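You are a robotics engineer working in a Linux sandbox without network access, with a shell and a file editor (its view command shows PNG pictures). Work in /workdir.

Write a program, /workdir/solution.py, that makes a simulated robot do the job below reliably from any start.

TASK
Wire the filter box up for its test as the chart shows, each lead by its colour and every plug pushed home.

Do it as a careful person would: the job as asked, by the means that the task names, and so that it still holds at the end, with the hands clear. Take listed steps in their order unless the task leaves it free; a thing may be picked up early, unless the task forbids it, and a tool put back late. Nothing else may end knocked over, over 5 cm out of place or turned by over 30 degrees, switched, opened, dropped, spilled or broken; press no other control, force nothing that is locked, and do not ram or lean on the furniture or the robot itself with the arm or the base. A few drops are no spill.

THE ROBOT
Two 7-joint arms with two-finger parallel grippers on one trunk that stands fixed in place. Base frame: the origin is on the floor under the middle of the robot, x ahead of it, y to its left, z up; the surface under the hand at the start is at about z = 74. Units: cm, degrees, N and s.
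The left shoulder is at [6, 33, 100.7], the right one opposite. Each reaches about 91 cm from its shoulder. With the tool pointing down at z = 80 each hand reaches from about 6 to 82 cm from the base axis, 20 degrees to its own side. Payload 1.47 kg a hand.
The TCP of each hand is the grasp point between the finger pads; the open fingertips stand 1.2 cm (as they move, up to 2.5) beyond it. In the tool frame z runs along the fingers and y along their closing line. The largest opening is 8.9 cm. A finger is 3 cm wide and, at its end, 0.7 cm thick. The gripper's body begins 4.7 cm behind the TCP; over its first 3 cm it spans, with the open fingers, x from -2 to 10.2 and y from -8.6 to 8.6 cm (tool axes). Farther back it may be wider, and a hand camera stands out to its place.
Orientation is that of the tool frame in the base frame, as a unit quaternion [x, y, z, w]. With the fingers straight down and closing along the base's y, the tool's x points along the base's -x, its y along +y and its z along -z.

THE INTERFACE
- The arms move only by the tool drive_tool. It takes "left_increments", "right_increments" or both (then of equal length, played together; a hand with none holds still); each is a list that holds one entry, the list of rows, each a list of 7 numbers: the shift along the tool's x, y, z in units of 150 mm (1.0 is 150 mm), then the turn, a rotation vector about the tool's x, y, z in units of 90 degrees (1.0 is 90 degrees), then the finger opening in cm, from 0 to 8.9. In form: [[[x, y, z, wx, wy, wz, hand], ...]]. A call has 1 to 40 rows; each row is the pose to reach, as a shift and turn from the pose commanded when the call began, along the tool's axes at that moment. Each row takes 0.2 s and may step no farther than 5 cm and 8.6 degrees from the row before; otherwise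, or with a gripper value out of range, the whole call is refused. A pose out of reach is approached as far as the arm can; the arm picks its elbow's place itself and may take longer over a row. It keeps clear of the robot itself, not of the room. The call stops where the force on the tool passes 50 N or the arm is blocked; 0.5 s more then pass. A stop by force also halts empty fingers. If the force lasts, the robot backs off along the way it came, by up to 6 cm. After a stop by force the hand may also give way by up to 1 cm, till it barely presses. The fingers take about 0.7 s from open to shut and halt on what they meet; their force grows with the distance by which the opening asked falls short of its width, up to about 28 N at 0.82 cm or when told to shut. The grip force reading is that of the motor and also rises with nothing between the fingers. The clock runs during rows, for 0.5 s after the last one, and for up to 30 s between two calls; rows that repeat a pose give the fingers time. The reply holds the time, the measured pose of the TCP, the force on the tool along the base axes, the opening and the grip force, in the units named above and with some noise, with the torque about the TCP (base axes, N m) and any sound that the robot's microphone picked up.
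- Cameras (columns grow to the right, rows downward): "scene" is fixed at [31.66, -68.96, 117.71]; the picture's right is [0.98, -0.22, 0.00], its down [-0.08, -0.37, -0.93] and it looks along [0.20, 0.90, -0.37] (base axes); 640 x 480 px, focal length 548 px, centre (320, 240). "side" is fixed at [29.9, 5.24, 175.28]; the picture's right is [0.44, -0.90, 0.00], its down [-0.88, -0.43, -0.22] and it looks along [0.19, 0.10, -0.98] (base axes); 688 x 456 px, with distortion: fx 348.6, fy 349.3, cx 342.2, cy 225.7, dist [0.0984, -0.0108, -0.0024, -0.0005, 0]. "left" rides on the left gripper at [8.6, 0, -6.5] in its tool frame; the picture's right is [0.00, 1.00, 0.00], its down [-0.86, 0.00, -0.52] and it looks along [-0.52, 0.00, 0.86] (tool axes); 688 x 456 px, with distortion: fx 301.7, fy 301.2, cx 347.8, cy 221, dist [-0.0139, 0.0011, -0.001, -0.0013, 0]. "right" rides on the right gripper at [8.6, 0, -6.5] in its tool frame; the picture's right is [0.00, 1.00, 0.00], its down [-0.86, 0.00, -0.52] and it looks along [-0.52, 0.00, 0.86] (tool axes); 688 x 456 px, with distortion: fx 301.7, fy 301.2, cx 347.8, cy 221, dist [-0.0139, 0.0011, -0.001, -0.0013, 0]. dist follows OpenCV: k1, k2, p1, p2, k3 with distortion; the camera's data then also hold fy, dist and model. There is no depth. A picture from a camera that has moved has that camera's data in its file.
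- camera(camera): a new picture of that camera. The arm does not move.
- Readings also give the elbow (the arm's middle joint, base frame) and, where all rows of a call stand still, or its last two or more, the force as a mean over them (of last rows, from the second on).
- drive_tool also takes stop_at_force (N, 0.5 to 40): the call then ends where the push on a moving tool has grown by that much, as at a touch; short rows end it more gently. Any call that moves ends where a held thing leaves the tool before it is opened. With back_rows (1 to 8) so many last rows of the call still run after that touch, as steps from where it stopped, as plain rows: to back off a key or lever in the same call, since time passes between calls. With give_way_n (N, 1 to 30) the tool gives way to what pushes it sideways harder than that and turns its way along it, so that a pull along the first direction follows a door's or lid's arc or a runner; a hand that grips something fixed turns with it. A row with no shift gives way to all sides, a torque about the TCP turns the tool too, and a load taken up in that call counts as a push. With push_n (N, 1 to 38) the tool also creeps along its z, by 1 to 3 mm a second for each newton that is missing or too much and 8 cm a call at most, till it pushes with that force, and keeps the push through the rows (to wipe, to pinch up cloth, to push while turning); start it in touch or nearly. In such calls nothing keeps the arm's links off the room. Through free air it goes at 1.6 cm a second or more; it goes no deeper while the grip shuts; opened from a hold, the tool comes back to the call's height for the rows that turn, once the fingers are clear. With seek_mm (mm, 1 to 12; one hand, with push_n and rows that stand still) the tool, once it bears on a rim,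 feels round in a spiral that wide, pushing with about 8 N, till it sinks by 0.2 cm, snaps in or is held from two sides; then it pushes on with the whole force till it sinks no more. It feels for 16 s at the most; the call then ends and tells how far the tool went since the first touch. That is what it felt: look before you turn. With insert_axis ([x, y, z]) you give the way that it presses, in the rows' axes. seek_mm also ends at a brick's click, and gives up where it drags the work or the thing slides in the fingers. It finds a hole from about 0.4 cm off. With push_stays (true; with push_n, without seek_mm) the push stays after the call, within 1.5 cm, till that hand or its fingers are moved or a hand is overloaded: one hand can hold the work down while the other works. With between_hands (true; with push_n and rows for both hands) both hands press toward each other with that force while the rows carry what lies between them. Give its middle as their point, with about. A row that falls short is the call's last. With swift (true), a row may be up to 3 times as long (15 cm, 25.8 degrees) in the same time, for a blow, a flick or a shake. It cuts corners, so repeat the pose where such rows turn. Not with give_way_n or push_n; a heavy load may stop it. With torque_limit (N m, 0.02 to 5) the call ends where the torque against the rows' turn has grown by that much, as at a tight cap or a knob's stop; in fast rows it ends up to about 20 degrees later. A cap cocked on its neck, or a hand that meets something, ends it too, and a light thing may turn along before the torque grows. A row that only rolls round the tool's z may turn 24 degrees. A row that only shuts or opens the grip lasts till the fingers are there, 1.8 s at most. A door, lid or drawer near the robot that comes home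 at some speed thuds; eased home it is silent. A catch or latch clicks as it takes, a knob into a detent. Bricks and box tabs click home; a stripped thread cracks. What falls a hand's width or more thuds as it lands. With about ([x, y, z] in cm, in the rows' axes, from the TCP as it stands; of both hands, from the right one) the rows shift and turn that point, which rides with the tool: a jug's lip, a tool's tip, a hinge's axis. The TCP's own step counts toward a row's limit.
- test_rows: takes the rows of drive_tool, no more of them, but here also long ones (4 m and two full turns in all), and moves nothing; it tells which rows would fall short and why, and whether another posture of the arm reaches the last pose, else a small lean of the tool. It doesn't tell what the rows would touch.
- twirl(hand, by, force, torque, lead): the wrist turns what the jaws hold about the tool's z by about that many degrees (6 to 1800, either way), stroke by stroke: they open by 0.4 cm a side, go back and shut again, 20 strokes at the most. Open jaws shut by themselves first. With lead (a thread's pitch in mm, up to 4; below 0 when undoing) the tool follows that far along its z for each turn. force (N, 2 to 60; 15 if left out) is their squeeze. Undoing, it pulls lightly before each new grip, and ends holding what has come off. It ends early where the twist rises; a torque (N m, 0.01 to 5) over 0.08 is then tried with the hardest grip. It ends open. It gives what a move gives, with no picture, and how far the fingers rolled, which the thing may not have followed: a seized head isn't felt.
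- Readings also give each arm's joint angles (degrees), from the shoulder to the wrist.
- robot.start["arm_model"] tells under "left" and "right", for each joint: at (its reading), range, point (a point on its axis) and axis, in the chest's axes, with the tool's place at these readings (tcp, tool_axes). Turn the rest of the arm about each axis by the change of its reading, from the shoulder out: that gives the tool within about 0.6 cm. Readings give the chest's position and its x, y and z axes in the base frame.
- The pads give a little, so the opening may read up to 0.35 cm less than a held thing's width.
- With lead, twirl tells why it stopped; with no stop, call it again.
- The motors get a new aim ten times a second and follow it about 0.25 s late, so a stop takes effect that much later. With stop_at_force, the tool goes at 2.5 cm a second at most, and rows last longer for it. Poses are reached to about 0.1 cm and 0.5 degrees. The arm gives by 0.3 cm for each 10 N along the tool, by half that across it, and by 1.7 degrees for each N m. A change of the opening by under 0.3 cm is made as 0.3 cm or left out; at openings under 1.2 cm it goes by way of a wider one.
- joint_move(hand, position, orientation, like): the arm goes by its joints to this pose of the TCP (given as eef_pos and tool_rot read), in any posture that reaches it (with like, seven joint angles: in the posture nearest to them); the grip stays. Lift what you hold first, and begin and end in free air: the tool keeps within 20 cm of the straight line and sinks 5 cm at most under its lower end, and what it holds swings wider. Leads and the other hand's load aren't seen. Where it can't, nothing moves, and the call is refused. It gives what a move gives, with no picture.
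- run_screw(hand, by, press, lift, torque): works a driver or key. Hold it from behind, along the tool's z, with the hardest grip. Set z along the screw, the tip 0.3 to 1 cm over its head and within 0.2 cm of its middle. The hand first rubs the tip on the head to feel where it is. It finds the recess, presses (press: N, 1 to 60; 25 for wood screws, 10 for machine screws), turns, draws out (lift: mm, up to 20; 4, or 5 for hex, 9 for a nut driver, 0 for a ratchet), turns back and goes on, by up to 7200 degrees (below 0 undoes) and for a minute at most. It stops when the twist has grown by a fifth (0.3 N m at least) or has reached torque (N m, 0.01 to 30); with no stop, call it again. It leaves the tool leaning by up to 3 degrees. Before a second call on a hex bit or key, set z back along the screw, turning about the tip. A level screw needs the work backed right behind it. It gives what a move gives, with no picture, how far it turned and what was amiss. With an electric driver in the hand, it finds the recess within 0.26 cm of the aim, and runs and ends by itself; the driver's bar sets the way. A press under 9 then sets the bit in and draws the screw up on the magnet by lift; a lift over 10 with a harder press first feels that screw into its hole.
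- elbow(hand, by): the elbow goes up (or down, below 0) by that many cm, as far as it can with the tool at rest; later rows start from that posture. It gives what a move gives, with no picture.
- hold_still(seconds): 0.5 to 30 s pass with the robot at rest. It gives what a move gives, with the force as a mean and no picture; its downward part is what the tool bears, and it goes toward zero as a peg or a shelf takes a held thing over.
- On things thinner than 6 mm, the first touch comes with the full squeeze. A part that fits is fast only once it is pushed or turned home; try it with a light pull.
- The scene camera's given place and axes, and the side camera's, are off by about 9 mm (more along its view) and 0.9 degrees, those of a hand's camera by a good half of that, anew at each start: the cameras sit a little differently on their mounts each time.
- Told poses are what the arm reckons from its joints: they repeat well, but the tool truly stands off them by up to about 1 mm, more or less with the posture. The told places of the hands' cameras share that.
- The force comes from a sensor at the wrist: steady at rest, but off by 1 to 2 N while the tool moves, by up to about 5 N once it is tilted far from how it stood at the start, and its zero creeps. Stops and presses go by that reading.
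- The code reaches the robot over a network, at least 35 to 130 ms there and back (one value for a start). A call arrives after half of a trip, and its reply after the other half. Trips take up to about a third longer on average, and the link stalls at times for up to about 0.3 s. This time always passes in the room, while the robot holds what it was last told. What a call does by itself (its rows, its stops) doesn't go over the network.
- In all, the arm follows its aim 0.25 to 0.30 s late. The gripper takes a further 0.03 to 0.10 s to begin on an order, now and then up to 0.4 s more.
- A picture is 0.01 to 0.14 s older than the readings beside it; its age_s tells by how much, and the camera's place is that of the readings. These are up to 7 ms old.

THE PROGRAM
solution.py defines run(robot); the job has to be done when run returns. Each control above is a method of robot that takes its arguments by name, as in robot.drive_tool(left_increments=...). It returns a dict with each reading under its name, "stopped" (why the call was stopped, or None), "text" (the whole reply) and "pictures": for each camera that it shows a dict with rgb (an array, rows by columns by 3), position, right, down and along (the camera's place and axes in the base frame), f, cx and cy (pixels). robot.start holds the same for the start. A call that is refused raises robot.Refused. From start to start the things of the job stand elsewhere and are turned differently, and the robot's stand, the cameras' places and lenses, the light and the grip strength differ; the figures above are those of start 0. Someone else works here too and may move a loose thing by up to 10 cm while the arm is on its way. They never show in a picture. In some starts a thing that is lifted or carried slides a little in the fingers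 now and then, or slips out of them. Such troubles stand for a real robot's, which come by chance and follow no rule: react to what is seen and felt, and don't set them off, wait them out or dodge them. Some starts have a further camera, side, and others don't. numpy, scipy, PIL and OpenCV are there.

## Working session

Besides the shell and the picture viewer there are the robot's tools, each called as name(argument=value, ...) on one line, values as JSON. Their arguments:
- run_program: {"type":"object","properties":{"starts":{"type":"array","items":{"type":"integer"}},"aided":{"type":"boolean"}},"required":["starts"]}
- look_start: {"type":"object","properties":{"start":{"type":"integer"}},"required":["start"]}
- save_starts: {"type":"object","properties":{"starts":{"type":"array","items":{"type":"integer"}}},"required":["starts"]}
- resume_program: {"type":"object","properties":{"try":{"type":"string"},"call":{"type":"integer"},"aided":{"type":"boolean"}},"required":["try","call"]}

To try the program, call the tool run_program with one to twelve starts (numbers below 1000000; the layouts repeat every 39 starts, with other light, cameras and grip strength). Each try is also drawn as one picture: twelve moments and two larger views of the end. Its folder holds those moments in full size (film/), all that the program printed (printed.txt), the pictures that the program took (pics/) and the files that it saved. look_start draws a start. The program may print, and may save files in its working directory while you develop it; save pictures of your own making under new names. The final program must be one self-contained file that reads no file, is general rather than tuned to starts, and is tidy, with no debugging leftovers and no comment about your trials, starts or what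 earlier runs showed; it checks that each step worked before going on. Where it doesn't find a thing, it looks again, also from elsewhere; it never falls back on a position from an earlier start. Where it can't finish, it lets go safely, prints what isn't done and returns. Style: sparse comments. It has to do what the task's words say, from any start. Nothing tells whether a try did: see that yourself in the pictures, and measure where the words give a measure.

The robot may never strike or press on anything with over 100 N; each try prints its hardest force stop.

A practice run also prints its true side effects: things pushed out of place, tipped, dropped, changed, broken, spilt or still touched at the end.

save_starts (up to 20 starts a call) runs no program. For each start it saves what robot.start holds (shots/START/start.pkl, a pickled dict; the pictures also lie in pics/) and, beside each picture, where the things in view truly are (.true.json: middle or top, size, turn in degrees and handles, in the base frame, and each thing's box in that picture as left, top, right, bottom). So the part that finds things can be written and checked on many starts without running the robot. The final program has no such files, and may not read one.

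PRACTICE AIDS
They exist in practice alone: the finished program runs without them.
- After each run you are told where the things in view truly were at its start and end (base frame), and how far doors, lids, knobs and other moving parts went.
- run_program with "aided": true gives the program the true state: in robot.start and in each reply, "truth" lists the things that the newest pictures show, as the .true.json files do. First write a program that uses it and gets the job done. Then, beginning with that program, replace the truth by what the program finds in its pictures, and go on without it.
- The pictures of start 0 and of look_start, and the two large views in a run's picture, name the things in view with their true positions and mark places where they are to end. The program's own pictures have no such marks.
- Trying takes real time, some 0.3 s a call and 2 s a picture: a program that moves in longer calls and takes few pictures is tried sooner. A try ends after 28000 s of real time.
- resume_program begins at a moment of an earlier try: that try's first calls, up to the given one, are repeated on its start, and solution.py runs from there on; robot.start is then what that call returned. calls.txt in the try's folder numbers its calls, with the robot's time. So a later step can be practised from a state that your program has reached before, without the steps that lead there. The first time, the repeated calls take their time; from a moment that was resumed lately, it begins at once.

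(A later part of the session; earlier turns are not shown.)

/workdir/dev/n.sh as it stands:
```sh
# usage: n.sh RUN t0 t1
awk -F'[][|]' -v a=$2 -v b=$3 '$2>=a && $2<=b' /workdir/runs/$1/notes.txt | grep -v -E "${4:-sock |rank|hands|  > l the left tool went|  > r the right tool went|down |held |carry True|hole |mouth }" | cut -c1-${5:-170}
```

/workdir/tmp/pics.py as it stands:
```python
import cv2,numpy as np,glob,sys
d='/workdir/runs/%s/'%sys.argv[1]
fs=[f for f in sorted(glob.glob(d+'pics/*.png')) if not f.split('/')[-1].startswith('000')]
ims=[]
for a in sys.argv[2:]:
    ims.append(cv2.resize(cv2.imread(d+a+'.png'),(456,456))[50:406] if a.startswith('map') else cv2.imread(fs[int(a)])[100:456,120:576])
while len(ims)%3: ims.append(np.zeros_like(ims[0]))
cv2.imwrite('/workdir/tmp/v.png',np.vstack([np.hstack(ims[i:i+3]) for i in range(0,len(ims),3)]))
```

run_program(starts=[1181,786,782,2001,2002,2003,2004,2005,2006,2007,2008,2009])

```text
start 1181: the program ran to its end; ended at 559 s after 306 calls; force stops 0; side effects: none; picture: runs/032_start1181/film.png
truly, at the start (base frame, cm): red lead middle [36.1, 16.4, 74.4]; red plug middle [49.0, 19.2, 74.7], turned -94.0 degrees; red plug middle [47.5, 12.3, 74.7], turned -91.0 degrees; yellow lead middle [33.3, 8.1, 74.4]; yellow plug middle [45.4, 8.1, 74.7], turned -108.0 degrees; yellow plug middle [45.0, 1.4, 74.7], turned -104.0 degrees; green lead middle [32.3, -23.2, 74.3]; green plug middle [40.8, -13.4, 74.7], turned -57.0 degrees; green plug middle [44.7, -19.5, 74.7], turned -57.0 degrees; blue lead middle [38.1, -36.4, 74.3]; blue plug middle [49.7, -30.7, 74.7], turned -80.0 degrees; blue plug middle [50.9, -37.8, 74.7], turned -80.0 degrees; signal generator middle [62.5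, -32.5, 78.7], turned -90.0 degrees; oscilloscope middle [62.5, -14.0, 80.7], turned -90.0 degrees; filter box middle [63.0, 4.0, 77.7], turned -90.0 degrees; power unit middle [63.0, 16.5, 78.2], turned -90.0 degrees
truly, at the end (base frame, cm): red lead middle [44.2, 9.9, 76.2]; red plug middle [55.7, 16.5, 78.2], turned -90.0 degrees; red plug middle [55.7, 8.8, 78.2], turned -90.0 degrees; yellow lead middle [44.0, -0.9, 76.0]; yellow plug middle [55.9, 4.0, 78.2], turned -90.0 degrees; yellow plug middle [55.9, -8.4, 78.2], turned -90.0 degrees; green lead middle [45.8, -15.1, 76.4]; green plug middle [55.9, -0.8, 78.2], turned -90.0 degrees; green plug middle [55.9, -28.5, 78.2], turned -90.0 degrees; blue lead middle [44.1, -27.5, 75.9]; blue plug middle [55.8, -19.6, 78.2], turned -90.0 degrees; blue plug middle [55.9, -35.5, 78.2], turned -90.0 degrees; signal generator middle [62.6, -32.5, 78.7], turned -90.0 degrees; filter box middle [63.1, 4.0, 77.7], turned -90.0 degrees; oscilloscope middle [62.6, -14.0, 80.7], turned -90.0 degrees; power unit middle [63.1, 16.5, 78.2], turned -90.0 degrees
END {'==': 8, 'drag ': 2, 'part ': 2, 'press gap': 7, 'regrip': 2, 'seek': 2}

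start 786: the program ran to its end; ended at 471 s after 261 calls; force stops 0; side effects: none; picture: runs/032_start786/film.png
truly, at the start (base frame, cm): red lead middle [33.6, 24.2, 74.3]; red plug middle [45.3, 29.1, 74.7], turned -84.0 degrees; red plug middle [46.0, 21.9, 74.7], turned -84.0 degrees; yellow lead middle [34.8, 4.9, 74.3]; yellow plug middle [47.2, 8.7, 74.7], turned -90.0 degrees; yellow plug middle [47.2, 1.5, 74.7], turned -90.0 degrees; green lead middle [36.5, -9.1, 74.3]; green plug middle [47.9, -3.2, 74.7], turned -79.0 degrees; green plug middle [49.4, -10.2, 74.7], turned -79.0 degrees; blue lead middle [27.7, -22.1, 74.2]; blue plug middle [40.1, -18.5, 74.7], turned -90.0 degrees; blue plug middle [40.1, -25.7, 74.7], turned -90.0 degrees; power unit middle [63.0, 26.5, 78.2], turned -90.0 degrees; signal generator middle [62.5, -22.5, 78.7], turned -90.0 degrees; filter box middle [63.0, 14.0, 77.7], turned -90.0 degrees; oscilloscope middle [62.5, -4.0, 80.7], turned -90.0 degrees
truly, at the end (base frame, cm): red lead middle [43.8, 22.3, 76.1]; red plug middle [55.7, 26.4, 78.2], turned -90.0 degrees; red plug middle [55.7, 18.8, 78.2], turned -90.0 degrees; yellow lead middle [43.9, 7.6, 75.9]; yellow plug middle [55.9, 14.0, 78.2], turned -90.0 degrees; yellow plug middle [55.9, 1.6, 78.2], turned -90.0 degrees; green lead middle [45.8, -4.6, 76.1]; green plug middle [55.9, 9.2, 78.2], turned -90.0 degrees; green plug middle [55.9, -18.5, 78.2], turned -90.0 degrees; blue lead middle [44.0, -17.6, 76.1]; blue plug middle [55.8, -9.6, 78.2], turned -90.0 degrees; blue plug middle [55.9, -25.5, 78.2], turned -90.0 degrees; signal generator middle [62.6, -22.5, 78.7], turned -90.0 degrees; filter box middle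 [63.1, 14.0, 77.7], turned -90.0 degrees; oscilloscope middle [62.6, -4.0, 80.7], turned -90.0 degrees; power unit middle [63.1, 26.5, 78.2], turned -90.0 degrees
END {'==': 8, 'press gap': 7, 'seek': 4}

start 782: the program ran to its end; ended at 462 s after 261 calls; force stops 0; side effects: none; picture: runs/032_start782/film.png
truly, at the start (base frame, cm): red lead middle [34.4, 35.1, 74.3]; red plug middle [43.1, 44.3, 74.7], turned -60.0 degrees; red plug middle [46.6, 38.0, 74.7], turned -60.0 degrees; yellow lead middle [26.6, 23.7, 74.3]; yellow plug middle [39.0, 25.2, 74.7], turned -95.0 degrees; yellow plug middle [38.8, 20.5, 74.7], turned -96.0 degrees; green lead middle [31.7, -2.5, 74.4]; green plug middle [42.6, 4.5, 74.7], turned -73.0 degrees; green plug middle [44.6, -2.3, 74.7], turned -75.0 degrees; blue lead middle [33.4, -10.0, 74.4]; blue plug middle [45.8, -9.0, 74.7], turned -100.0 degrees; blue plug middle [45.4, -15.4, 74.7], turned -101.0 degrees; oscilloscope middle [57.6, 6.0, 80.7], turned -90.0 degrees; signal generator middle [57.5, -12.5, 78.7], turned -90.0 degrees; power unit middle [58.0, 36.5, 78.2], turned -90.0 degrees; filter box middle [58.0, 24.0, 77.7], turned -90.0 degrees
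truly, at the end (base frame, cm): red lead middle [38.7, 32.2, 76.2]; red plug middle [50.6, 36.5, 78.3], turned -90.0 degrees; red plug middle [50.7, 28.8, 78.2], turned -90.0 degrees; yellow lead middle [38.9, 17.4, 76.0]; yellow plug middle [50.9, 24.0, 78.2], turned -90.0 degrees; yellow plug middle [50.8, 11.6, 78.2], turned -90.0 degrees; green lead middle [40.7, 5.3, 76.5]; green plug middle [50.9, 19.2, 78.2], turned -90.0 degrees; green plug middle [50.9, -8.5, 78.2], turned -90.0 degrees; blue lead middle [39.1, -7.4, 76.0]; blue plug middle [50.9, 0.3, 78.2], turned -90.0 degrees; blue plug middle [50.9, -15.5, 78.2], turned -90.0 degrees; signal generator middle [57.6, -12.5, 78.7], turned -90.0 degrees; filter box middle [58.1, 24.0, 77.7], turned -90.0 degrees; oscilloscope middle [57.6, 6.0, 80.7], turned -90.0 degrees; power unit middle [58.0, 36.5, 78.2], turned -90.0 degrees
END {'==': 8, 'press gap': 7, 'seek': 2}

start 2001: the program ran to its end; ended at 541 s after 302 calls; force stops 0; side effects: none; picture: runs/032_start2001/film.png
truly, at the start (base frame, cm): red lead middle [41.0, 15.0, 74.3]; red plug middle [53.5, 16.9, 74.7], turned -98.0 degrees; red plug middle [52.5, 9.7, 74.7], turned -98.0 degrees; yellow lead middle [43.2, -4.1, 74.3]; yellow plug middle [55.6, -0.7, 74.7], turned -91.0 degrees; yellow plug middle [55.5, -7.9, 74.7], turned -91.0 degrees; green lead middle [43.4, -19.6, 74.3]; green plug middle [54.5, -13.1, 74.7], turned -75.0 degrees; green plug middle [56.3, -20.1, 74.7], turned -81.0 degrees; blue lead middle [41.3, -26.5, 74.4]; blue plug middle [54.1, -27.8, 74.7], turned -106.0 degrees; blue plug middle [52.1, -32.2, 74.7], turned -102.0 degrees; oscilloscope middle [67.5, -14.0, 80.7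], turned -90.0 degrees; signal generator middle [66.2, -33.5, 78.7], turned -94.0 degrees; power unit middle [68.0, 16.5, 78.2], turned -90.0 degrees; filter box middle [68.0, 4.0, 77.7], turned -90.0 degrees
truly, at the end (base frame, cm): red lead middle [48.7, 12.2, 76.1]; red plug middle [60.6, 16.5, 78.2], turned -90.0 degrees; red plug middle [60.7, 8.8, 78.2], turned -90.0 degrees; yellow lead middle [48.9, -2.4, 75.9]; yellow plug middle [60.9, 4.0, 78.2], turned -90.0 degrees; yellow plug middle [60.9, -8.4, 78.2], turned -90.0 degrees; green lead middle [50.4, -14.5, 76.1]; green plug middle [60.9, -0.8, 78.2], turned -90.0 degrees; green plug middle [60.0, -28.9, 78.2], turned -95.0 degrees; blue lead middle [48.9, -25.7, 75.9]; blue plug middle [60.8, -19.6, 78.2], turned -90.0 degrees; blue plug middle [59.5, -35.9, 78.2], turned -94.0 degrees; signal generator middle [66.4, -33.4, 78.7], turned -95.0 degrees; filter box middle [68.1, 4.0, 77.7], turned -90.0 degrees; oscilloscope middle [67.6, -14.0, 80.7], turned -90.0 degrees; power unit middle [68.0, 16.5, 78.2], turned -90.0 degrees
END {'==': 10, 'drag ': 1, 'part ': 3, 'press gap': 7, 'regrip': 1, 'seek': 2}

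start 2002: the program ran to its end; ended at 474 s after 264 calls; force stops 0; side effects: none; picture: runs/032_start2002/film.png
truly, at the start (base frame, cm): red lead middle [29.0, 27.6, 74.3]; red plug middle [41.4, 25.3, 74.7], turned -117.0 degrees; red plug middle [38.1, 18.9, 74.7], turned -117.0 degrees; yellow lead middle [32.1, 6.8, 74.3]; yellow plug middle [44.6, 9.8, 74.7], turned -93.0 degrees; yellow plug middle [44.3, 2.6, 74.7], turned -93.0 degrees; green lead middle [32.7, -5.5, 74.4]; green plug middle [45.3, -2.7, 74.7], turned -94.0 degrees; green plug middle [44.8, -9.9, 74.7], turned -94.0 degrees; blue lead middle [32.5, -11.4, 74.3]; blue plug middle [44.3, -6.2, 74.7], turned -84.0 degrees; blue plug middle [45.2, -13.4, 74.7], turned -84.0 degrees; signal generator middle [57.5, -22.5, 78.7], turned -90.0 degrees; oscilloscope middle [57.5, -4.0, 80.7], turned -90.0 degrees; power unit middle [56.1, 27.5, 78.2], turned -87.0 degrees; filter box middle [58.0, 14.0, 77.7], turned -90.0 degrees
truly, at the end (base frame, cm): red lead middle [37.9, 21.6, 76.1]; red plug middle [48.7, 27.1, 78.2], turned -86.0 degrees; red plug middle [50.7, 18.8, 78.2], turned -90.0 degrees; yellow lead middle [38.9, 7.6, 76.0]; yellow plug middle [50.9, 14.0, 78.2], turned -90.0 degrees; yellow plug middle [50.8, 1.5, 78.2], turned -90.0 degrees; green lead middle [40.8, -4.7, 76.2]; green plug middle [50.9, 9.2, 78.2], turned -90.0 degrees; green plug middle [50.9, -18.5, 78.2], turned -90.0 degrees; blue lead middle [39.1, -17.7, 76.0]; blue plug middle [50.9, -9.7, 78.2], turned -90.0 degrees; blue plug middle [50.9, -25.5, 78.2], turned -90.0 degrees; power unit middle [56.2, 27.5, 78.2], turned -87.0 degrees; signal generator middle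 [57.6, -22.5, 78.7], turned -90.0 degrees; filter box middle [58.1, 14.0, 77.7], turned -90.0 degrees; oscilloscope middle [57.6, -4.0, 80.7], turned -90.0 degrees
END {'==': 8, 'drag ': 1, 'press gap': 7, 'regrip': 1, 'seek': 1}

start 2003: the program ran to its end; ended at 703 s after 369 calls; force stops 0; side effects: none; picture: runs/032_start2003/film.png
truly, at the start (base frame, cm): red lead middle [44.9, 35.8, 74.3]; red plug middle [56.6, 40.6, 74.7], turned -84.0 degrees; red plug middle [57.3, 33.5, 74.7], turned -84.0 degrees; yellow lead middle [48.0, 17.7, 74.3]; yellow plug middle [60.6, 20.4, 74.7], turned -94.0 degrees; yellow plug middle [60.0, 13.2, 74.7], turned -94.0 degrees; green lead middle [48.0, 4.8, 74.3]; green plug middle [60.6, 7.7, 74.7], turned -93.0 degrees; green plug middle [60.2, 0.5, 74.7], turned -93.0 degrees; blue lead middle [40.1, -16.1, 74.3]; blue plug middle [47.5, -5.6, 74.7], turned -51.0 degrees; blue plug middle [52.0, -11.2, 74.7], turned -51.0 degrees; signal generator middle [72.5, -12.5, 78.7], turned -90.0 degrees; oscilloscope middle [72.6, 6.0, 80.7], turned -90.0 degrees; filter box middle [73.0, 24.0, 77.7], turned -90.0 degrees
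truly, at the end (base frame, cm): red lead middle [44.9, 35.7, 74.3]; red plug middle [56.6, 40.6, 74.7], turned -84.0 degrees; red plug middle [57.3, 32.9, 74.7], turned -86.0 degrees; yellow lead middle [48.0, 17.7, 74.3]; yellow plug middle [60.6, 20.4, 74.7], turned -94.0 degrees; yellow plug middle [60.2, 13.2, 74.7], turned -95.0 degrees; green lead middle [48.0, 4.8, 74.3]; green plug middle [60.7, 7.7, 74.7], turned -93.0 degrees; green plug middle [60.1, 0.1, 74.7], turned -95.0 degrees; blue lead middle [49.4, -18.2, 75.1]; blue plug middle [47.6, -5.1, 74.7], turned -29.0 degrees; blue plug middle [65.8, -15.5, 78.1], turned -90.0 degrees; power unit middle [73.0, 36.5, 78.2], turned -90.0 degrees; oscilloscope middle [72.6, 6.0, 80.7], turned -90.0 degrees; signal generator middle [72.6, -12.5, 78.7], turned -90.0 degrees; filter box middle [73.0, 24.0, 77.7], turned -90.0 degrees
Not plugged in: generator OUT, scope TRIG, scope CH A, filter IN, filter OUT, filter 9V, supply 9V
END {'==': 26, 'lost box': 75, 'BOX MOVED': 15}

start 2004: the program ran to its end; ended at 525 s after 301 calls; force stops 0; side effects: none; picture: runs/032_start2004/film.png
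truly, at the start (base frame, cm): red lead middle [35.1, 9.4, 74.4]; red plug middle [42.5, 19.5, 74.7], turned -57.0 degrees; red plug middle [47.2, 13.8, 74.7], turned -53.0 degrees; yellow lead middle [34.1, 2.3, 74.4]; yellow plug middle [47.1, 1.0, 74.7], turned -111.0 degrees; yellow plug middle [44.2, -5.6, 74.7], turned -113.0 degrees; green lead middle [26.0, -13.4, 74.3]; green plug middle [38.4, -9.6, 74.7], turned -89.0 degrees; green plug middle [38.5, -16.8, 74.7], turned -89.0 degrees; blue lead middle [32.8, -30.5, 74.3]; blue plug middle [45.2, -34.1, 74.7], turned -122.0 degrees; blue plug middle [41.3, -40.2, 74.7], turned -122.0 degrees; power unit middle [58.0, 16.5, 78.2], turned -90.0 degrees; filter box middle [58.0, 4.0, 77.7], turned -90.0 degrees; oscilloscope middle [57.5, -14.0, 80.7], turned -90.0 degrees; signal generator middle [57.1, -33.2, 78.7], turned -93.0 degrees
truly, at the end (base frame, cm): red lead middle [39.3, 9.7, 76.4]; red plug middle [50.6, 16.5, 78.3], turned -90.0 degrees; red plug middle [50.7, 8.8, 78.2], turned -90.0 degrees; yellow lead middle [38.9, -1.2, 76.0]; yellow plug middle [50.9, 4.0, 78.2], turned -90.0 degrees; yellow plug middle [50.8, -8.5, 78.2], turned -90.0 degrees; green lead middle [40.7, -14.6, 76.4]; green plug middle [50.9, -0.8, 78.2], turned -90.0 degrees; green plug middle [50.7, -28.8, 78.2], turned -93.0 degrees; blue lead middle [38.8, -27.5, 76.0]; blue plug middle [50.9, -19.7, 78.2], turned -90.0 degrees; blue plug middle [50.4, -35.8, 78.2], turned -93.0 degrees; signal generator middle [57.3, -33.2, 78.7], turned -93.0 degrees; filter box middle [58.1, 4.0, 77.7], turned -90.0 degrees; oscilloscope middle [57.6, -14.0, 80.7], turned -90.0 degrees; power unit middle [58.1, 16.5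, 78.2], turned -90.0 degrees
END {'==': 8, 'drag ': 1, 'press gap': 7, 'regrip': 1, 'swing': 2, 'seek': 6}

start 2005: the program ran to its end; ended at 490 s after 275 calls; force stops 0; side effects: none; picture: runs/032_start2005/film.png
truly, at the start (base frame, cm): red lead middle [48.1, 22.8, 74.3]; red plug middle [60.6, 25.1, 74.7], turned -97.0 degrees; red plug middle [59.8, 17.9, 74.7], turned -97.0 degrees; yellow lead middle [43.7, 5.0, 74.3]; yellow plug middle [54.5, 12.1, 74.7], turned -73.0 degrees; yellow plug middle [56.6, 5.2, 74.7], turned -74.0 degrees; green lead middle [45.8, -1.1, 74.5]; green plug middle [58.2, -4.5, 74.7], turned -121.0 degrees; green plug middle [54.5, -10.6, 74.7], turned -121.0 degrees; blue lead middle [37.2, -23.2, 74.2]; blue plug middle [49.7, -20.1, 74.7], turned -93.0 degrees; blue plug middle [49.4, -27.3, 74.7], turned -93.0 degrees; oscilloscope middle [72.5, -4.0, 80.7], turned -90.0 degrees; signal generator middle [71.9, -23.5, 78.7], turned -95.0 degrees
truly, at the end (base frame, cm): red lead middle [53.4, 21.9, 76.1]; red plug middle [64.9, 26.7, 78.2], turned -81.0 degrees; red plug middle [65.7, 18.8, 78.2], turned -90.0 degrees; yellow lead middle [53.9, 7.9, 76.0]; yellow plug middle [65.9, 14.0, 78.2], turned -90.0 degrees; yellow plug middle [65.9, 1.6, 78.2], turned -90.0 degrees; green lead middle [55.7, -4.5, 76.2]; green plug middle [65.9, 9.2, 78.2], turned -90.0 degrees; green plug middle [65.6, -18.9, 78.2], turned -95.0 degrees; blue lead middle [53.7, -17.3, 76.1]; blue plug middle [65.8, -9.6, 78.2], turned -90.0 degrees; blue plug middle [65.1, -25.9, 78.2], turned -95.0 degrees; signal generator middle [72.0, -23.5, 78.7], turned -95.0 degrees; filter box middle [73.1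, 14.0, 77.7], turned -90.0 degrees; power unit middle [72.2, 28.0, 78.2], turned -80.0 degrees; oscilloscope middle [72.6, -4.0, 80.7], turned -90.0 degrees
END {'==': 8, 'press gap': 7, 'seek': 1}

start 2006: the program ran to its end; ended at 472 s after 271 calls; force stops 0; side effects: none; picture: runs/032_start2006/film.png
truly, at the start (base frame, cm): red lead middle [44.4, 17.3, 74.3]; red plug middle [56.0, 22.6, 74.7], turned -82.0 degrees; red plug middle [57.0, 15.5, 74.7], turned -82.0 degrees; yellow lead middle [39.1, 5.7, 74.3]; yellow plug middle [50.9, 10.9, 74.7], turned -82.0 degrees; yellow plug middle [51.9, 3.8, 74.7], turned -82.0 degrees; green lead middle [41.4, -9.7, 74.4]; green plug middle [53.7, -7.0, 74.7], turned -90.0 degrees; green plug middle [53.8, -14.2, 74.7], turned -90.0 degrees; blue lead middle [32.7, -8.3, 74.2]; blue plug middle [45.6, -8.1, 74.7], turned -105.0 degrees; blue plug middle [43.7, -15.0, 74.7], turned -105.0 degrees; power unit middle [67.5, 27.2, 78.2], turned -86.0 degrees; filter box middle [68.0, 14.0, 77.7], turned -90.0 degrees; oscilloscope middle [67.5, -4.0, 80.7], turned -90.0 degrees
truly, at the end (base frame, cm): red lead middle [48.5, 22.0, 76.3]; red plug middle [60.0, 26.7, 78.3], turned -86.0 degrees; red plug middle [60.7, 18.8, 78.2], turned -90.0 degrees; yellow lead middle [48.8, 7.6, 76.0]; yellow plug middle [60.9, 14.0, 78.2], turned -90.0 degrees; yellow plug middle [60.8, 1.5, 78.2], turned -90.0 degrees; green lead middle [50.5, -0.8, 76.7]; green plug middle [60.9, 9.2, 78.2], turned -90.0 degrees; green plug middle [60.4, -15.1, 75.3], turned -137.0 degrees; blue lead middle [49.1, -17.7, 76.0]; blue plug middle [60.9, -9.7, 78.2], turned -90.0 degrees; blue plug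 middle [60.9, -25.5, 78.2], turned -90.0 degrees; oscilloscope middle [67.6, -4.0, 80.7], turned -90.0 degrees; fuse holder middle [60.5, -72.5, 74.5], turned -90.0 degrees; signal generator middle [67.6, -22.5, 78.7], turned -90.0 degrees; spacer frame middle [68.5, -70.5, 76.0], turned -90.0 degrees
Not plugged in: generator OUT
END {'==': 7, 'drag ': 1, 'regrip': 1, 'seek': 3}

start 2007: the program ran to its end; ended at 459 s after 260 calls; force stops 0; side effects: none; picture: runs/032_start2007/film.png
truly, at the start (base frame, cm): red lead middle [43.8, 29.0, 74.3]; red plug middle [55.7, 33.4, 74.7], turned -86.0 degrees; red plug middle [56.1, 26.2, 74.7], turned -86.0 degrees; yellow lead middle [46.3, 15.3, 74.3]; yellow plug middle [58.7, 18.6, 74.7], turned -91.0 degrees; yellow plug middle [58.6, 11.4, 74.7], turned -91.0 degrees; green lead middle [44.6, -4.0, 74.3]; green plug middle [57.1, -0.6, 74.7], turned -91.0 degrees; green plug middle [57.0, -7.8, 74.7], turned -91.0 degrees; blue lead middle [41.4, -14.7, 74.3]; blue plug middle [54.0, -12.3, 74.7], turned -95.0 degrees; blue plug middle [53.4, -19.5, 74.7], turned -95.0 degrees; signal generator middle [72.5, -17.5, 78.7], turned -90.0 degrees; oscilloscope middle [72.5, 1.0, 80.7], turned -90.0 degrees
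truly, at the end (base frame, cm): red lead middle [53.8, 27.2, 76.1]; red plug middle [65.7, 31.5, 78.2], turned -90.0 degrees; red plug middle [65.7, 23.8, 78.2], turned -89.0 degrees; yellow lead middle [53.8, 12.6, 76.0]; yellow plug middle [65.9, 19.0, 78.2], turned -90.0 degrees; yellow plug middle [65.8, 6.6, 78.2], turned -90.0 degrees; green lead middle [55.7, 0.3, 76.5]; green plug middle [65.9, 14.2, 78.2], turned -90.0 degrees; green plug middle [65.9, -13.5, 78.2], turned -90.0 degrees; blue lead middle [54.1, -12.6, 76.0]; blue plug middle [65.8, -4.6, 78.2], turned -90.0 degrees; blue plug middle [65.9, -20.5, 78.2], turned -90.0 degrees; signal generator middle [72.6, -17.5, 78.7], turned -90.0 degrees; filter box middle [73.1, 19.0, 77.7], turned -90.0 degrees; oscilloscope middle [72.6, 1.0, 80.7], turned -90.0 degrees; power unit middle [73.1, 31.5, 78.2], turned -90.0 degrees
END {'==': 8, 'press gap': 7, 'seek': 5}

start 2008: the program ran to its end; ended at 474 s after 262 calls; force stops 0; side effects: none; picture: runs/032_start2008/film.png
truly, at the start (base frame, cm): red lead middle [35.8, 32.1, 74.3]; red plug middle [48.1, 35.3, 74.7], turned -92.0 degrees; red plug middle [47.9, 28.1, 74.7], turned -92.0 degrees; yellow lead middle [29.8, 8.7, 74.3]; yellow plug middle [40.6, 15.6, 74.7], turned -74.0 degrees; yellow plug middle [42.7, 8.7, 74.7], turned -74.0 degrees; green lead middle [25.3, -8.4, 74.4]; green plug middle [34.3, 0.9, 74.7], turned -60.0 degrees; green plug middle [37.7, -5.2, 74.7], turned -61.0 degrees; blue lead middle [32.6, -15.7, 74.4]; blue plug middle [45.4, -15.4, 74.7], turned -102.0 degrees; blue plug middle [43.6, -22.5, 74.7], turned -105.0 degrees; power unit middle [58.0, 26.5, 78.2], turned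 -90.0 degrees; filter box middle [58.0, 14.0, 77.7], turned -90.0 degrees; oscilloscope middle [57.5, -4.0, 80.7], turned -90.0 degrees; signal generator middle [57.5, -22.5, 78.7], turned -90.0 degrees
truly, at the end (base frame, cm): red lead middle [38.7, 22.2, 76.1]; red plug middle [50.6, 26.5, 78.2], turned -90.0 degrees; red plug middle [50.7, 18.8, 78.2], turned -90.0 degrees; yellow lead middle [38.8, 7.6, 76.0]; yellow plug middle [50.9, 14.0, 78.2], turned -90.0 degrees; yellow plug middle [50.8, 1.6, 78.2], turned -90.0 degrees; green lead middle [40.7, -5.5, 77.1]; green plug middle [50.9, 9.2, 78.2], turned -90.0 degrees; green plug middle [50.9, -18.5, 78.2], turned -91.0 degrees; blue lead middle [40.5, -16.3, 76.6]; blue plug middle [50.8, -9.6, 78.2], turned -90.0 degrees; blue plug middle [50.8, -25.5, 78.2], turned -70.0 degrees; signal generator middle [57.6, -22.5, 78.7], turned -90.0 degrees; filter box middle [58.1, 14.0, 77.7], turned -90.0 degrees; oscilloscope middle [57.6, -4.0, 80.7], turned -90.0 degrees; power unit middle [58.0, 26.5, 78.2], turned -90.0 degrees
END {'==': 8, 'drag ': 1, 'press gap': 7, 'regrip': 1, 'seek': 2}

start 2009: the program ran to its end; ended at 451 s after 252 calls; force stops 0; side effects: none; picture: runs/032_start2009/film.png
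truly, at the start (base frame, cm): red lead middle [38.1, 38.4, 74.3]; red plug middle [50.7, 39.6, 74.7], turned -101.0 degrees; red plug middle [49.3, 32.5, 74.7], turned -101.0 degrees; yellow lead middle [38.0, 17.0, 74.5]; yellow plug middle [47.5, 25.7, 74.7], turned -63.0 degrees; yellow plug middle [50.7, 19.3, 74.7], turned -63.0 degrees; green lead middle [33.8, 10.2, 74.3]; green plug middle [46.1, 6.3, 74.7], turned -124.0 degrees; green plug middle [42.1, 0.3, 74.7], turned -124.0 degrees; blue lead middle [27.5, -4.2, 74.2]; blue plug middle [39.8, -8.0, 74.7], turned -124.0 degrees; blue plug middle [35.8, -14.0, 74.7], turned -124.0 degrees; oscilloscope middle [62.6, 6.0, 80.7], turned -90.0 degrees; signal generator middle [62.5, -12.5, 78.7], turned -90.0 degrees; filter box middle [63.0, 24.0, 77.7], turned -90.0 degrees; power unit middle [61.2, 37.1, 78.2], turned -92.0 degrees
truly, at the end (base frame, cm): red lead middle [42.9, 32.1, 76.1]; red plug middle [53.8, 37.3, 78.2], turned -92.0 degrees; red plug middle [55.7, 28.8, 78.2], turned -90.0 degrees; yellow lead middle [43.9, 17.3, 76.0]; yellow plug middle [55.9, 24.0, 78.2], turned -90.0 degrees; yellow plug middle [55.8, 11.6, 78.2], turned -90.0 degrees; green lead middle [45.7, 5.4, 76.5]; green plug middle [55.9, 19.2, 78.2], turned -90.0 degrees; green plug middle [55.9, -8.4, 78.2], turned -91.0 degrees; blue lead middle [44.1, -7.6, 76.0]; blue plug middle [55.9, 0.4, 78.2], turned -90.0 degrees; blue plug middle [55.8, -15.5, 78.2], turned -90.0 degrees; power unit middle [61.2, 37.1, 78.2], turned -92.0 degrees; signal generator middle [62.6, -12.5, 78.7], turned -90.0 degrees; filter box middle [63.1, 24.0, 77.7], turned -90.0 degrees; oscilloscope middle [62.6, 6.0, 80.7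], turned -90.0 degrees
END {'==': 8, 'press gap': 7, 'seek': 1}
```

```bash
cd /workdir && bash dev/n.sh 032_start2003 0 260 "sock |rank|hands|  > " 200 | head -70
```

```text
[1|0] found scope [68.7  7.2 78.2] -1
[1|0] found filter [69.  26.5 78.2] -1
[1|0] found generator [ 68.5 -12.5  78.2] -1
[1|0] found supply [69.1 40.  78.2] 0
[29|12] cal 50 [ 0.62  5.03 16.51] {'left': array([-4.44,  1.04, -1.46,  1.89,  0.93, -0.11]), 'right': array([ 0.01, -0.36,  1.7 ,  0.04, -0.02, -0.3 ])} 73.99110030342538 [158.7  146.41 127.03] [132
[29|12] box scope [67.05  6.21 78.19] 0.2 
[29|12] box filter [66.13 24.17 78.19] 11.7 
[29|12] box generator [ 67.05 -12.33  78.19] -0.2 
[29|12] box supply [67.11 32.91 78.19] -0.4 
[37|13] chart {('generator', 'SYNC'): 'blue', ('generator', 'OUT'): 'green', ('scope', 'TRIG'): 'blue', ('scope', 'CH A'): 'yellow', ('filter', 'IN'): 'green', ('filter', 'OUT'): 'yellow', ('filter', 
[40|14] loose y(62,21,0) g(62,8,-2) g(61,1,-1) b(49,-5,37) b(53,-10,38)
[43|15] loose y(62,21,-3) y(61,13,-3) g(61,1,-1) g(62,8,-2) b(49,-5,37) b(53,-10,38)
[47|16] lost box scope ['TRIG'] None
[47|16] lost box filter ['9V', 'OUT'] None
[47|16] loose r(59,30,6) y(62,16,-4) y(61,9,-4) g(61,-4,-2) g(62,8,-2) b(53,-10,38)
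[49|17] lost box scope ['CH A', 'CH B', 'TRIG'] None
[49|17] lost box filter ['9V', 'OUT'] None
[49|17] loose r(57,37,5) r(58,30,7) y(61,16,-4) y(61,8,-3) g(61,-4,-1) g(61,3,-1) b(53,-10,38)
[52|18] loose r(57,37,5) r(58,30,7) y(62,21,-3) y(61,13,-3) g(62,8,-2) g(61,1,-1) b(49,-5,38) b(53,-10,38)
[54|19] lost box scope ['CH A', 'CH B', 'TRIG'] None
[54|19] lost box filter ['9V'] None
[54|19] loose r(57,37,6) r(58,30,6) y(61,16,-4) y(61,8,-3) g(61,-4,-1) g(61,3,-1) b(49,-5,38) b(53,-10,38)
[54|19] == ('generator', 'SYNC') blue [ 53.  -10.2  74.7] 38 right ('generator', 'SYNC')
[54|19] travel right [ 51. -12.  85.] as is 102.1 best 1.5 [ 110.66  -28.22  -79.61  125.22  -34.25   49.2  -169.23]
[61|20] loose r(57,37,6) r(58,30,6) y(61,16,-4) y(61,8,-3) g(61,-4,-1) g(61,3,-1) b(53,-10,38) b(48,-5,39)
[61|20] hover [ 52.88 -10.22  74.69] y38 p0.0 m0.92 
[61|20] grip c0.0 turn 0 open 2.8 behind 1.9 screened 0 firm 1
[66|20] down [ 0.02 -0.01  0.04] [-0.1  0.1 -0.1]
[68|21] shut w1.40 [-1.82  0.24  2.98] [ 52.74 -10.04  74.62] y38 p-0.7 m0.86 
[76|21] carry True [-0.1  0.2 -0.4] 1.4
[76|22] held [ 0.01 -0.21  0.03] [ 62.03 -15.54  78.18] y0 p0.4 m0.83 
[76|22] hole -0.22 -0.17 score 0.95
[81|22] mouth True 0.38 [-1.02 -0.01 -0.13] [-2.3  0.4 -2.4]
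[84|22] push 1.51 [ 0.11  0.02 -0.13] [ 4.5  2.4 -5.2] heard: snap
[93|23] loose r(57,37,6) r(58,30,6) y(61,13,-3) y(61,13,-3) g(62,8,-2) g(61,1,-2) b(48,-4,61)
[93|23] == ('filter', 'OUT') yellow [61.3 13.2 74.7] -4 left ('filter', 'OUT')
[98|24] lost box scope ['CH B', 'TRIG'] None
[98|24] lost box generator ['OUT'] [ 66.94 -17.73  78.19]
[98|24] BOX MOVED
[98|24] box generator [ 66.9  -17.73  78.19] -0.6 
[98|24] loose r(57,37,6) r(58,30,6) y(62,17,-4) y(61,9,-3) g(61,1,-2) b(48,-4,61)
[98|24] hover [61.52 16.52 74.69] y-4 p0.0 m0.92 
[98|24] NOT YET ('filter', 'OUT')
[105|25] lost box scope ['CH A', 'CH B', 'TRIG'] None
[105|25] loose r(57,38,4) r(58,31,5) y(61,9,-3) y(61,16,-2) g(61,3,-3) g(61,-4,-2) b(47,-9,62)
[105|25] == ('scope', 'CH A') yellow [60.6  9.  74.7] -4 left ('scope', 'CH A')
[111|26] lost box scope ['TRIG'] None
[111|26] loose r(57,38,4) r(58,31,5) y(61,9,-3) y(61,16,-2) g(61,3,-2) g(61,-4,-2) b(47,-9,62)
[111|26] hover [60.76  9.15 74.69] y-3 p0.0 m0.90 
[111|26] grip c0.0 turn 0 open 2.8 behind 1.9 screened 0 firm 1
[116|26] down [-0.06 -0.04  0.59] [-0.7  0.2  1.1]
[118|26] NOT YET ('scope', 'CH A')
[125|27] lost box scope ['CH B', 'TRIG'] None
[125|27] loose r(58,31,4) r(57,38,4) y(61,17,-3) y(61,9,-3) g(61,3,-2) g(61,-4,-3) b(47,-9,61)
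[125|27] == ('filter', '9V') red [58.  30.8 74.7] 5 left ('filter', '9V')
[130|28] lost box scope ['CH A', 'CH B'] None
[130|28] lost box filter ['OUT', 'IN'] None
[130|28] loose r(59,30,6) r(58,37,4) y(61,17,-3) y(61,9,-3) g(61,3,-2) g(61,-4,-3) b(47,-9,61)
[130|28] hover [58.97 29.5  74.69] y6 p0.0 m0.92 
[130|28] grip c0.0 turn 0 open 2.8 behind 1.9 screened 0 firm 1
[135|28] down [-0.02 -0.01 -0.01] [-0.9  0.1 -0.3]
[140|28] NOT YET ('filter', '9V')
[148|29] lost box scope ['CH A', 'CH B'] [66.44  1.36 78.19]
[148|29] BOX MOVED
[148|29] box scope [66.45  1.34 78.19] -0.2 
[148|29] lost box filter ['9V', 'OUT', 'IN'] None
[148|29] loose r(57,37,6) r(58,30,6) y(61,8,-2) y(61,16,-3) g(61,-4,0) g(61,3,-1) b(47,-9,61)
[148|29] == ('supply', '9V') red [57.3 37.1 74.7] 7 left ('supply', '9V')
[151|30] lost box filter ['9V', 'OUT', 'IN'] [67.92 18.85 78.19]
[151|30] loose r(58,37,6) r(58,30,6) y(61,8,-2) y(61,16,-3) g(61,-4,0) g(61,3,-1) b(47,-9,61)
```

```bash
cd /workdir && bash dev/n.sh 032_start2006 50 600 "rank|hands|  > |sock .*True|down |held |carry True|mouth |hole |push " 190 | tail -75
```

```text
[205|35] shut w1.39 [-1.88 -0.02  2.78] [57.58 22.67 74.75] y-1 p-1.1 m0.78 
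[220|36] seek 1.12 [0.12 0.06 0.31] [ 0.5 -0.2 -0.2] heard: snap
[227|36] travel left [45. 27. 96.] as is 1.9 best 0.1 [  44.6   -18.99  -32.4   134.94  -12.56   58.9  -160.33]
[230|37] loose y(52,11,15) g(55,-7,0) g(55,-14,1) b(48,-8,24)
[230|37] == ('filter', 'OUT') yellow [52.3 11.3 74.8] 15 left ('filter', 'OUT')
[233|38] loose y(52,11,15) g(55,-7,0) g(55,-14,1) b(48,-8,24)
[233|38] hover [52.26 11.37 74.75] y15 p0.0 m0.94 
[233|38] grip c0.0 turn 0 open 2.8 behind 1.9 screened 0 firm 1
[239|39] shut w1.39 [-1.86  0.02  2.84] [52.27 11.41 74.76] y15 p-1.1 m0.78 
[263|41] loose g(55,-14,1) g(55,-7,0) b(48,-8,25)
[263|41] == ('filter', 'IN') green [55.  -7.2 74.8] -1 left ('filter', 'IN')
[269|42] loose g(55,-7,0) g(55,-14,1) b(48,-8,25)
[269|42] hover [55.01 -7.12 74.75] y0 p0.0 m0.93 
[269|42] grip c0.0 turn 0 open 2.8 behind 1.9 screened 0 firm 1
[276|43] shut w1.39 [-1.89  0.01  2.75] [54.94 -7.1  74.78] y0 p-0.9 m0.87 
[296|44] seek 1.53 [ 0.13 -0.07  0.22] [-1.8  0.4  0.4] heard: snap
[305|45] loose g(55,-14,-19) b(47,-6,62)
[305|45] == ('scope', 'TRIG') blue [47.2 -5.6 74.8] 62 left ('scope', 'TRIG')
[310|46] loose g(55,-14,-19) b(47,-5,61)
[310|46] hover [47.26 -5.41 74.75] y61 p0.0 m0.93 
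[320|48] solid [47.25 -5.46 74.64] y61 p-4.4 m0.94 
[320|48] grip c1.4 turn 0 open 2.4 behind 1.0 screened 0 firm 0
[331|48] drag [6.1 0.1 0.2] 0.2 [-0.3  0.2  0.5]
[333|49] regrip 1.2 -0.0 [53.45 -5.29 74.75] y60 p0.0 m0.85 
[336|50] shut w1.39 [-1.86 -0.01  2.96] [53.44 -5.26 74.74] y60 p-0.4 m0.78 
[360|52] loose 
[366|53] loose 
[367|54] loose 
[367|54] travel left [40. 32. 96.] as is 1.9 best 0.5 [-45.83 -37.21  41.39 143.33  26.63  65.62 158.86]
[376|55] loose 
[378|55] travel left [52.  6. 96.] as is 4.4 best 0.5 [ -26.69   22.94   66.44  104.48  -25.14   65.58 -131.99]
[385|56] loose 
[385|56] travel left [37.  8. 96.] as is 100.0 best 0.1 [   9.2   -16.76   28.55  133.8     7.16   58.8  -146.69]
[389|57] loose 
[391|57] travel right [52. -6. 96.] as is 0.9 best 0.1 [  54.32   11.57  -25.39  105.67    3.94   61.28 -152.33]
[395|58] loose g(60,-14,127)
[395|58] NOT YET ('generator', 'OUT')
[397|58] travel right [ 47. -49.  96.] as is 2.1 best 0.1 [  65.03  -42.64  -72.49  125.32  -43.9    70.34 -158.08]
[403|59] loose g(60,-14,118)
[403|59] NOT YET ('generator', 'OUT')
[407|60] loose g(60,-14,118)
[407|60] NOT YET ('generator', 'OUT')
[408|60] travel right [ 47. -56.  96.] as is 1.0 best 0.5 [  79.88    6.65 -111.97  121.88    9.67   56.33  152.95]
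[418|61] loose g(60,-14,118)
[418|61] NOT YET ('generator', 'OUT')
[422|62] loose g(61,-14,117)
[422|62] NOT YET ('generator', 'OUT')
[425|63] loose g(61,-14,115)
[425|63] NOT YET ('generator', 'OUT')
[428|64] loose g(61,-14,115)
[428|64] NOT YET ('generator', 'OUT')
[432|65] loose g(61,-14,115)
[432|65] NOT YET ('generator', 'OUT')
[435|66] loose g(61,-14,109)
[435|66] NOT YET ('generator', 'OUT')
[438|67] loose g(61,-14,106)
[438|67] NOT YET ('generator', 'OUT')
[441|68] loose g(61,-14,106)
[441|68] NOT YET ('generator', 'OUT')
[444|69] loose g(61,-14,106)
[444|69] NOT YET ('generator', 'OUT')
[448|70] loose g(61,-14,106)
[448|70] NOT YET ('generator', 'OUT')
[452|71] loose g(61,-14,104)
[452|71] NOT YET ('generator', 'OUT')
[455|72] loose g(61,-14,104)
[455|72] NOT YET ('generator', 'OUT')
[459|73] loose g(61,-14,104)
[459|73] NOT YET ('generator', 'OUT')
[462|74] loose g(61,-14,103)
[462|74] NOT YET ('generator', 'OUT')
[466|75] loose g(61,-14,101)
[466|75] NOT YET ('generator', 'OUT')
[469|76] loose g(61,-14,101)
[471|76] max elbow 42.92
```

```bash
cd /workdir && grep -n -E "SYNC|press|pressed" runs/032_start2008/notes.txt | cut -c1-170 | tail -40
```

```text
11:[38|14] chart {('generator', 'SYNC'): 'blue', ('generator', 'OUT'): 'green', ('scope', 'TRIG'): 'blue', ('scope', 'CH A'): 'yellow', ('filter', 'IN'): 'green', ('filte
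50:[126|26] rank [(('generator', 'SYNC'), 0.03, 0.56), (('scope', 'CH A'), 0.0, 0.62), (('filter', 'OUT'), 0.0, 0.64)]
52:[126|26] == ('generator', 'SYNC') blue [ 45.7 -25.2  74.7] -30 right ('generator', 'SYNC')
64:[160|30] sock ('generator', 'SYNC') True m0.86 gap 0.13 aside -0.02
160:[372|54] press gap 0.11 [ 52.06 -25.43  78.19] y0 p0.0 m0.83 
162:[381|54] pressed [ 0.06 -0.01 -0.01]  [-0.7 -0.7  0.2]
164:[385|55] press gap 0.04 [ 52.12 -18.41  78.14] y0 p0.0 m0.87 
166:[393|55] pressed [0.04 0.01 0.  ]  [-1.7 -2.   0.5]
168:[397|56] press gap -0.02 [52.05 -9.6  78.09] y0 p0.0 m0.93 
170:[406|56] pressed [0.04 0.   0.  ]  [-0.2 -1.2  0.2]
172:[413|57] press gap -0.01 [52.04  1.61 78.15] y0 p0.0 m0.87 
174:[422|57] pressed [0.04 0.01 0.01]  [-3.  -0.1  0.6]
176:[430|58] press gap -0.04 [52.14  9.16 78.09] y0 p0.0 m0.92 
178:[439|58] pressed [ 0.05 -0.02  0.01]  [-0.1 -1.1 -0.9]
180:[443|59] press gap -0.09 [52.2  14.   78.08] y0 p0.0 m0.94 
182:[452|59] pressed [ 0.07 -0.02 -0.01]  [-1.2 -0.6 -0.2]
184:[455|60] press gap -0.09 [52.2  18.84 78.07] y0 p0.0 m0.93 
186:[464|60] pressed [ 0.08 -0.01 -0.06]  [-1.4  0.1 -0.8]
```

```bash
cd /workdir && python tmp/pics.py 032_start2008 54 55 56 28 29 30 && cp tmp/v.png tmp/v1.png; ls runs/032_start2008 runs/032_start2008/film; sed -n '50,66p;156,200p' runs/032_start2008/notes.txt | cut -c1-170; python tmp/pics.py 032_start2006 45 46 50 51 52 58
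```

```text
runs/032_start2008:
calls.txt
film
film.png
log.pkl
map41.png
notes.txt
pics
printed.txt
solution.py

runs/032_start2008/film:
00_0s.png
01_24s.png
02_42s.png
03_70s.png
04_97s.png
05_132s.png
06_160s.png
07_201s.png
08_256s.png
09_326s.png
10_391s.png
11_474s.png
[126|26] rank [(('generator', 'SYNC'), 0.03, 0.56), (('scope', 'CH A'), 0.0, 0.62), (('filter', 'OUT'), 0.0, 0.64)]
[126|26] hands [(6.2, 'left'), (0.1, 'right')]
[126|26] == ('generator', 'SYNC') blue [ 45.7 -25.2  74.7] -30 right ('generator', 'SYNC')
[126|26] travel right [ 44. -24.  85.] as is 1.1 best 0.1 [  65.58  -30.78  -41.62  141.72  -38.44   59.45 -103.93]
[130|27] loose r(50,35,0) r(49,28,0) y(44,9,17) y(42,16,17) g(35,2,57) b(46,-25,-31)
[130|27] hover [ 45.74 -25.31  74.68] y-31 p0.0 m0.93 
[130|27] grip c0.0 turn 0 open 2.8 behind 1.9 screened 0 firm 1
[135|27] down [ 0.05  0.03 -0.11] [-0.8 -0.4 -0.1]
[137|28] shut w1.41 [-1.87 -0.02  2.82] [ 45.79 -25.31  74.62] y-31 p-0.7 m0.88 
[143|28] carry True [-0.5 -0.1  0.5] 1.41
[143|29] held [-0.01  0.05 -0.04] [ 47.08 -25.4   78.23] y0 p0.7 m0.89 
[143|29] hole -0.17 0.01 score 0.95
[147|29] mouth True 0.38 [-1.02  0.01 -0.06] [-2.1  1.  -0.5]
[151|29] push 1.5 [ 0.1  -0.01 -0.09] [-0.8  1.1 -1.1] heard: snap
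[160|30] sock ('generator', 'SYNC') True m0.86 gap 0.13 aside -0.02
[160|30] sock ('scope', 'TRIG') True m0.90 gap 0.01 aside -0.02
[160|30] loose r(50,35,0) r(49,28,0) y(44,9,17) y(42,16,17) g(35,2,58)
[368|53] sock ('supply', '9V') True m0.86 gap 0.07 aside 0.05
[368|53] loose 
[368|53] hands [(5.1, 'left'), (0.8, 'right')]
[368|53] travel right [ 49. -25.  89.] as is 1.7 best 0.5 [  25.96  -16.17  -14.35  138.99  -10.32   42.4  -161.66]
[372|54] press gap 0.11 [ 52.06 -25.43  78.19] y0 p0.0 m0.83 
[377|54] down [ 0.06  0.02 -0.01] [-0.5 -0.2  0. ]
[381|54] pressed [ 0.06 -0.01 -0.01]  [-0.7 -0.7  0.2]
[384|54] hands [(2.4, 'left'), (0.0, 'right')]
[385|55] press gap 0.04 [ 52.12 -18.41  78.14] y0 p0.0 m0.87 
[389|55] down [0.02 0.03 0.02] [-0.6 -0.2  0.2]
[393|55] pressed [0.04 0.01 0.  ]  [-1.7 -2.   0.5]
[396|55] hands [(1.4, 'left'), (0.0, 'right')]
[397|56] press gap -0.02 [52.05 -9.6  78.09] y0 p0.0 m0.93 
[402|56] down [0.04 0.04 0.02] [-0.4 -0.4  0.1]
[406|56] pressed [0.04 0.   0.  ]  [-0.2 -1.2  0.2]
[409|56] hands [(0.4, 'left'), (0.2, 'right')]
[413|57] press gap -0.01 [52.04  1.61 78.15] y0 p0.0 m0.87 
[418|57] down [ 0.01 -0.01  0.01] [-0.7 -0.5 -0.1]
[422|57] pressed [0.04 0.01 0.01]  [-3.  -0.1  0.6]
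[424|57] hands [(0.3, 'left'), (1.0, 'right')]
[430|58] press gap -0.04 [52.14  9.16 78.09] y0 p0.0 m0.92 
[435|58] down [ 0.07  0.04 -0.03] [ 0.3 -0.3 -0.9]
[439|58] pressed [ 0.05 -0.02  0.01]  [-0.1 -1.1 -0.9]
[442|58] hands [(0.0, 'left'), (1.8, 'right')]
[443|59] press gap -0.09 [52.2  14.   78.08] y0 p0.0 m0.94 
[447|59] down [0.1  0.02 0.11] [ 0.  -0.4 -0.7]
[452|59] pressed [ 0.07 -0.02 -0.01]  [-1.2 -0.6 -0.2]
[454|59] hands [(0.0, 'left')]
[455|60] press gap -0.09 [52.2  18.84 78.07] y0 p0.0 m0.93 
[460|60] down [ 0.02 -0.02  0.05] [ 0.3 -0.5 -0.8]
[464|60] pressed [ 0.08 -0.01 -0.06]  [-1.4  0.1 -0.8]
[468|61] sock ('generator', 'OUT') True m0.90 gap 0.09 aside 0.00
[468|61] sock ('scope', 'CH A') True m0.91 gap -0.05 aside 0.02
[468|61] loose 
[472|62] sock ('scope', 'CH A') True m0.88 gap 0.01 aside -0.03
[472|62] sock ('filter', '9V') True m0.91 gap -0.03 aside 0.03
[472|62] loose 
[473|62] max elbow 41.71
```

View /workdir/runs/032_start2008/film.png

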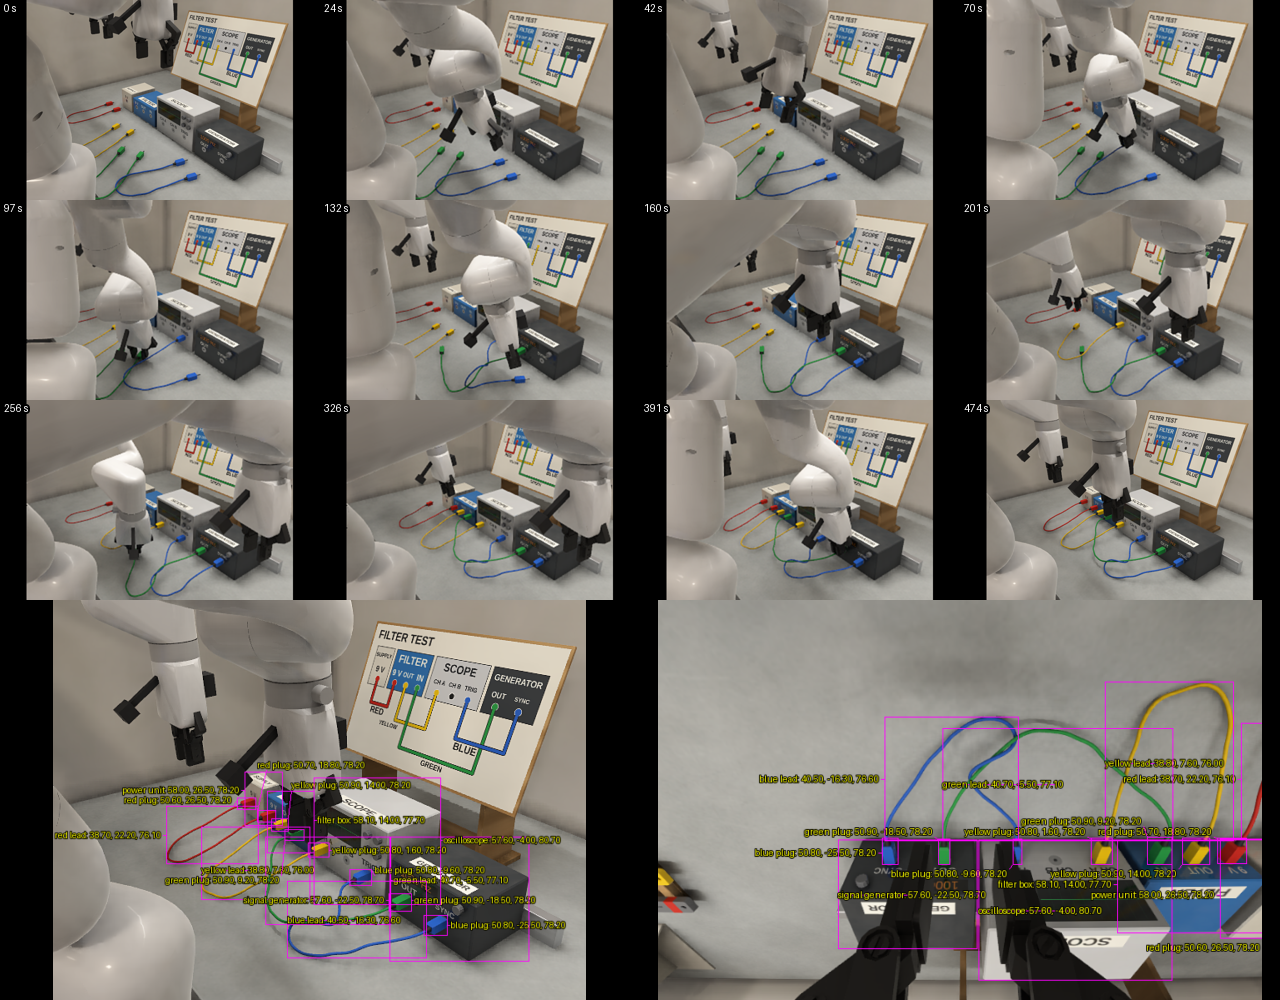

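```bash
cd /workdir && cp tmp/v.png tmp/v2.png && python - <<'E'
import cv2,numpy as np,glob
d='runs/032_start2008/'
fs=[f for f in sorted(glob.glob(d+'pics/*.png')) if not f.split('/')[-1].startswith('000')]
a=cv2.imread(d+'film/11_474s.png'); print(a.shape)
ims=[cv2.resize(a[250:400,330:530] ,(600,450),interpolation=cv2.INTER_CUBIC)]
b=cv2.imread(fs[61]); ims.append(cv2.resize(b[200:350,140:340],(600,450),interpolation=cv2.INTER_CUBIC))
c=cv2.imread(fs[54]); ims.append(cv2.resize(c[200:350,240:440],(600,450),interpolation=cv2.INTER_CUBIC))
c=cv2.imread(fs[55]); ims.append(cv2.resize(c[200:350,100:300],(600,450),interpolation=cv2.INTER_CUBIC))
cv2.imwrite('tmp/v3.png',np.vstack([np.hstack(ims[:2]),np.hstack(ims[2:])]))
E
```

```text
(400, 640, 3)
```

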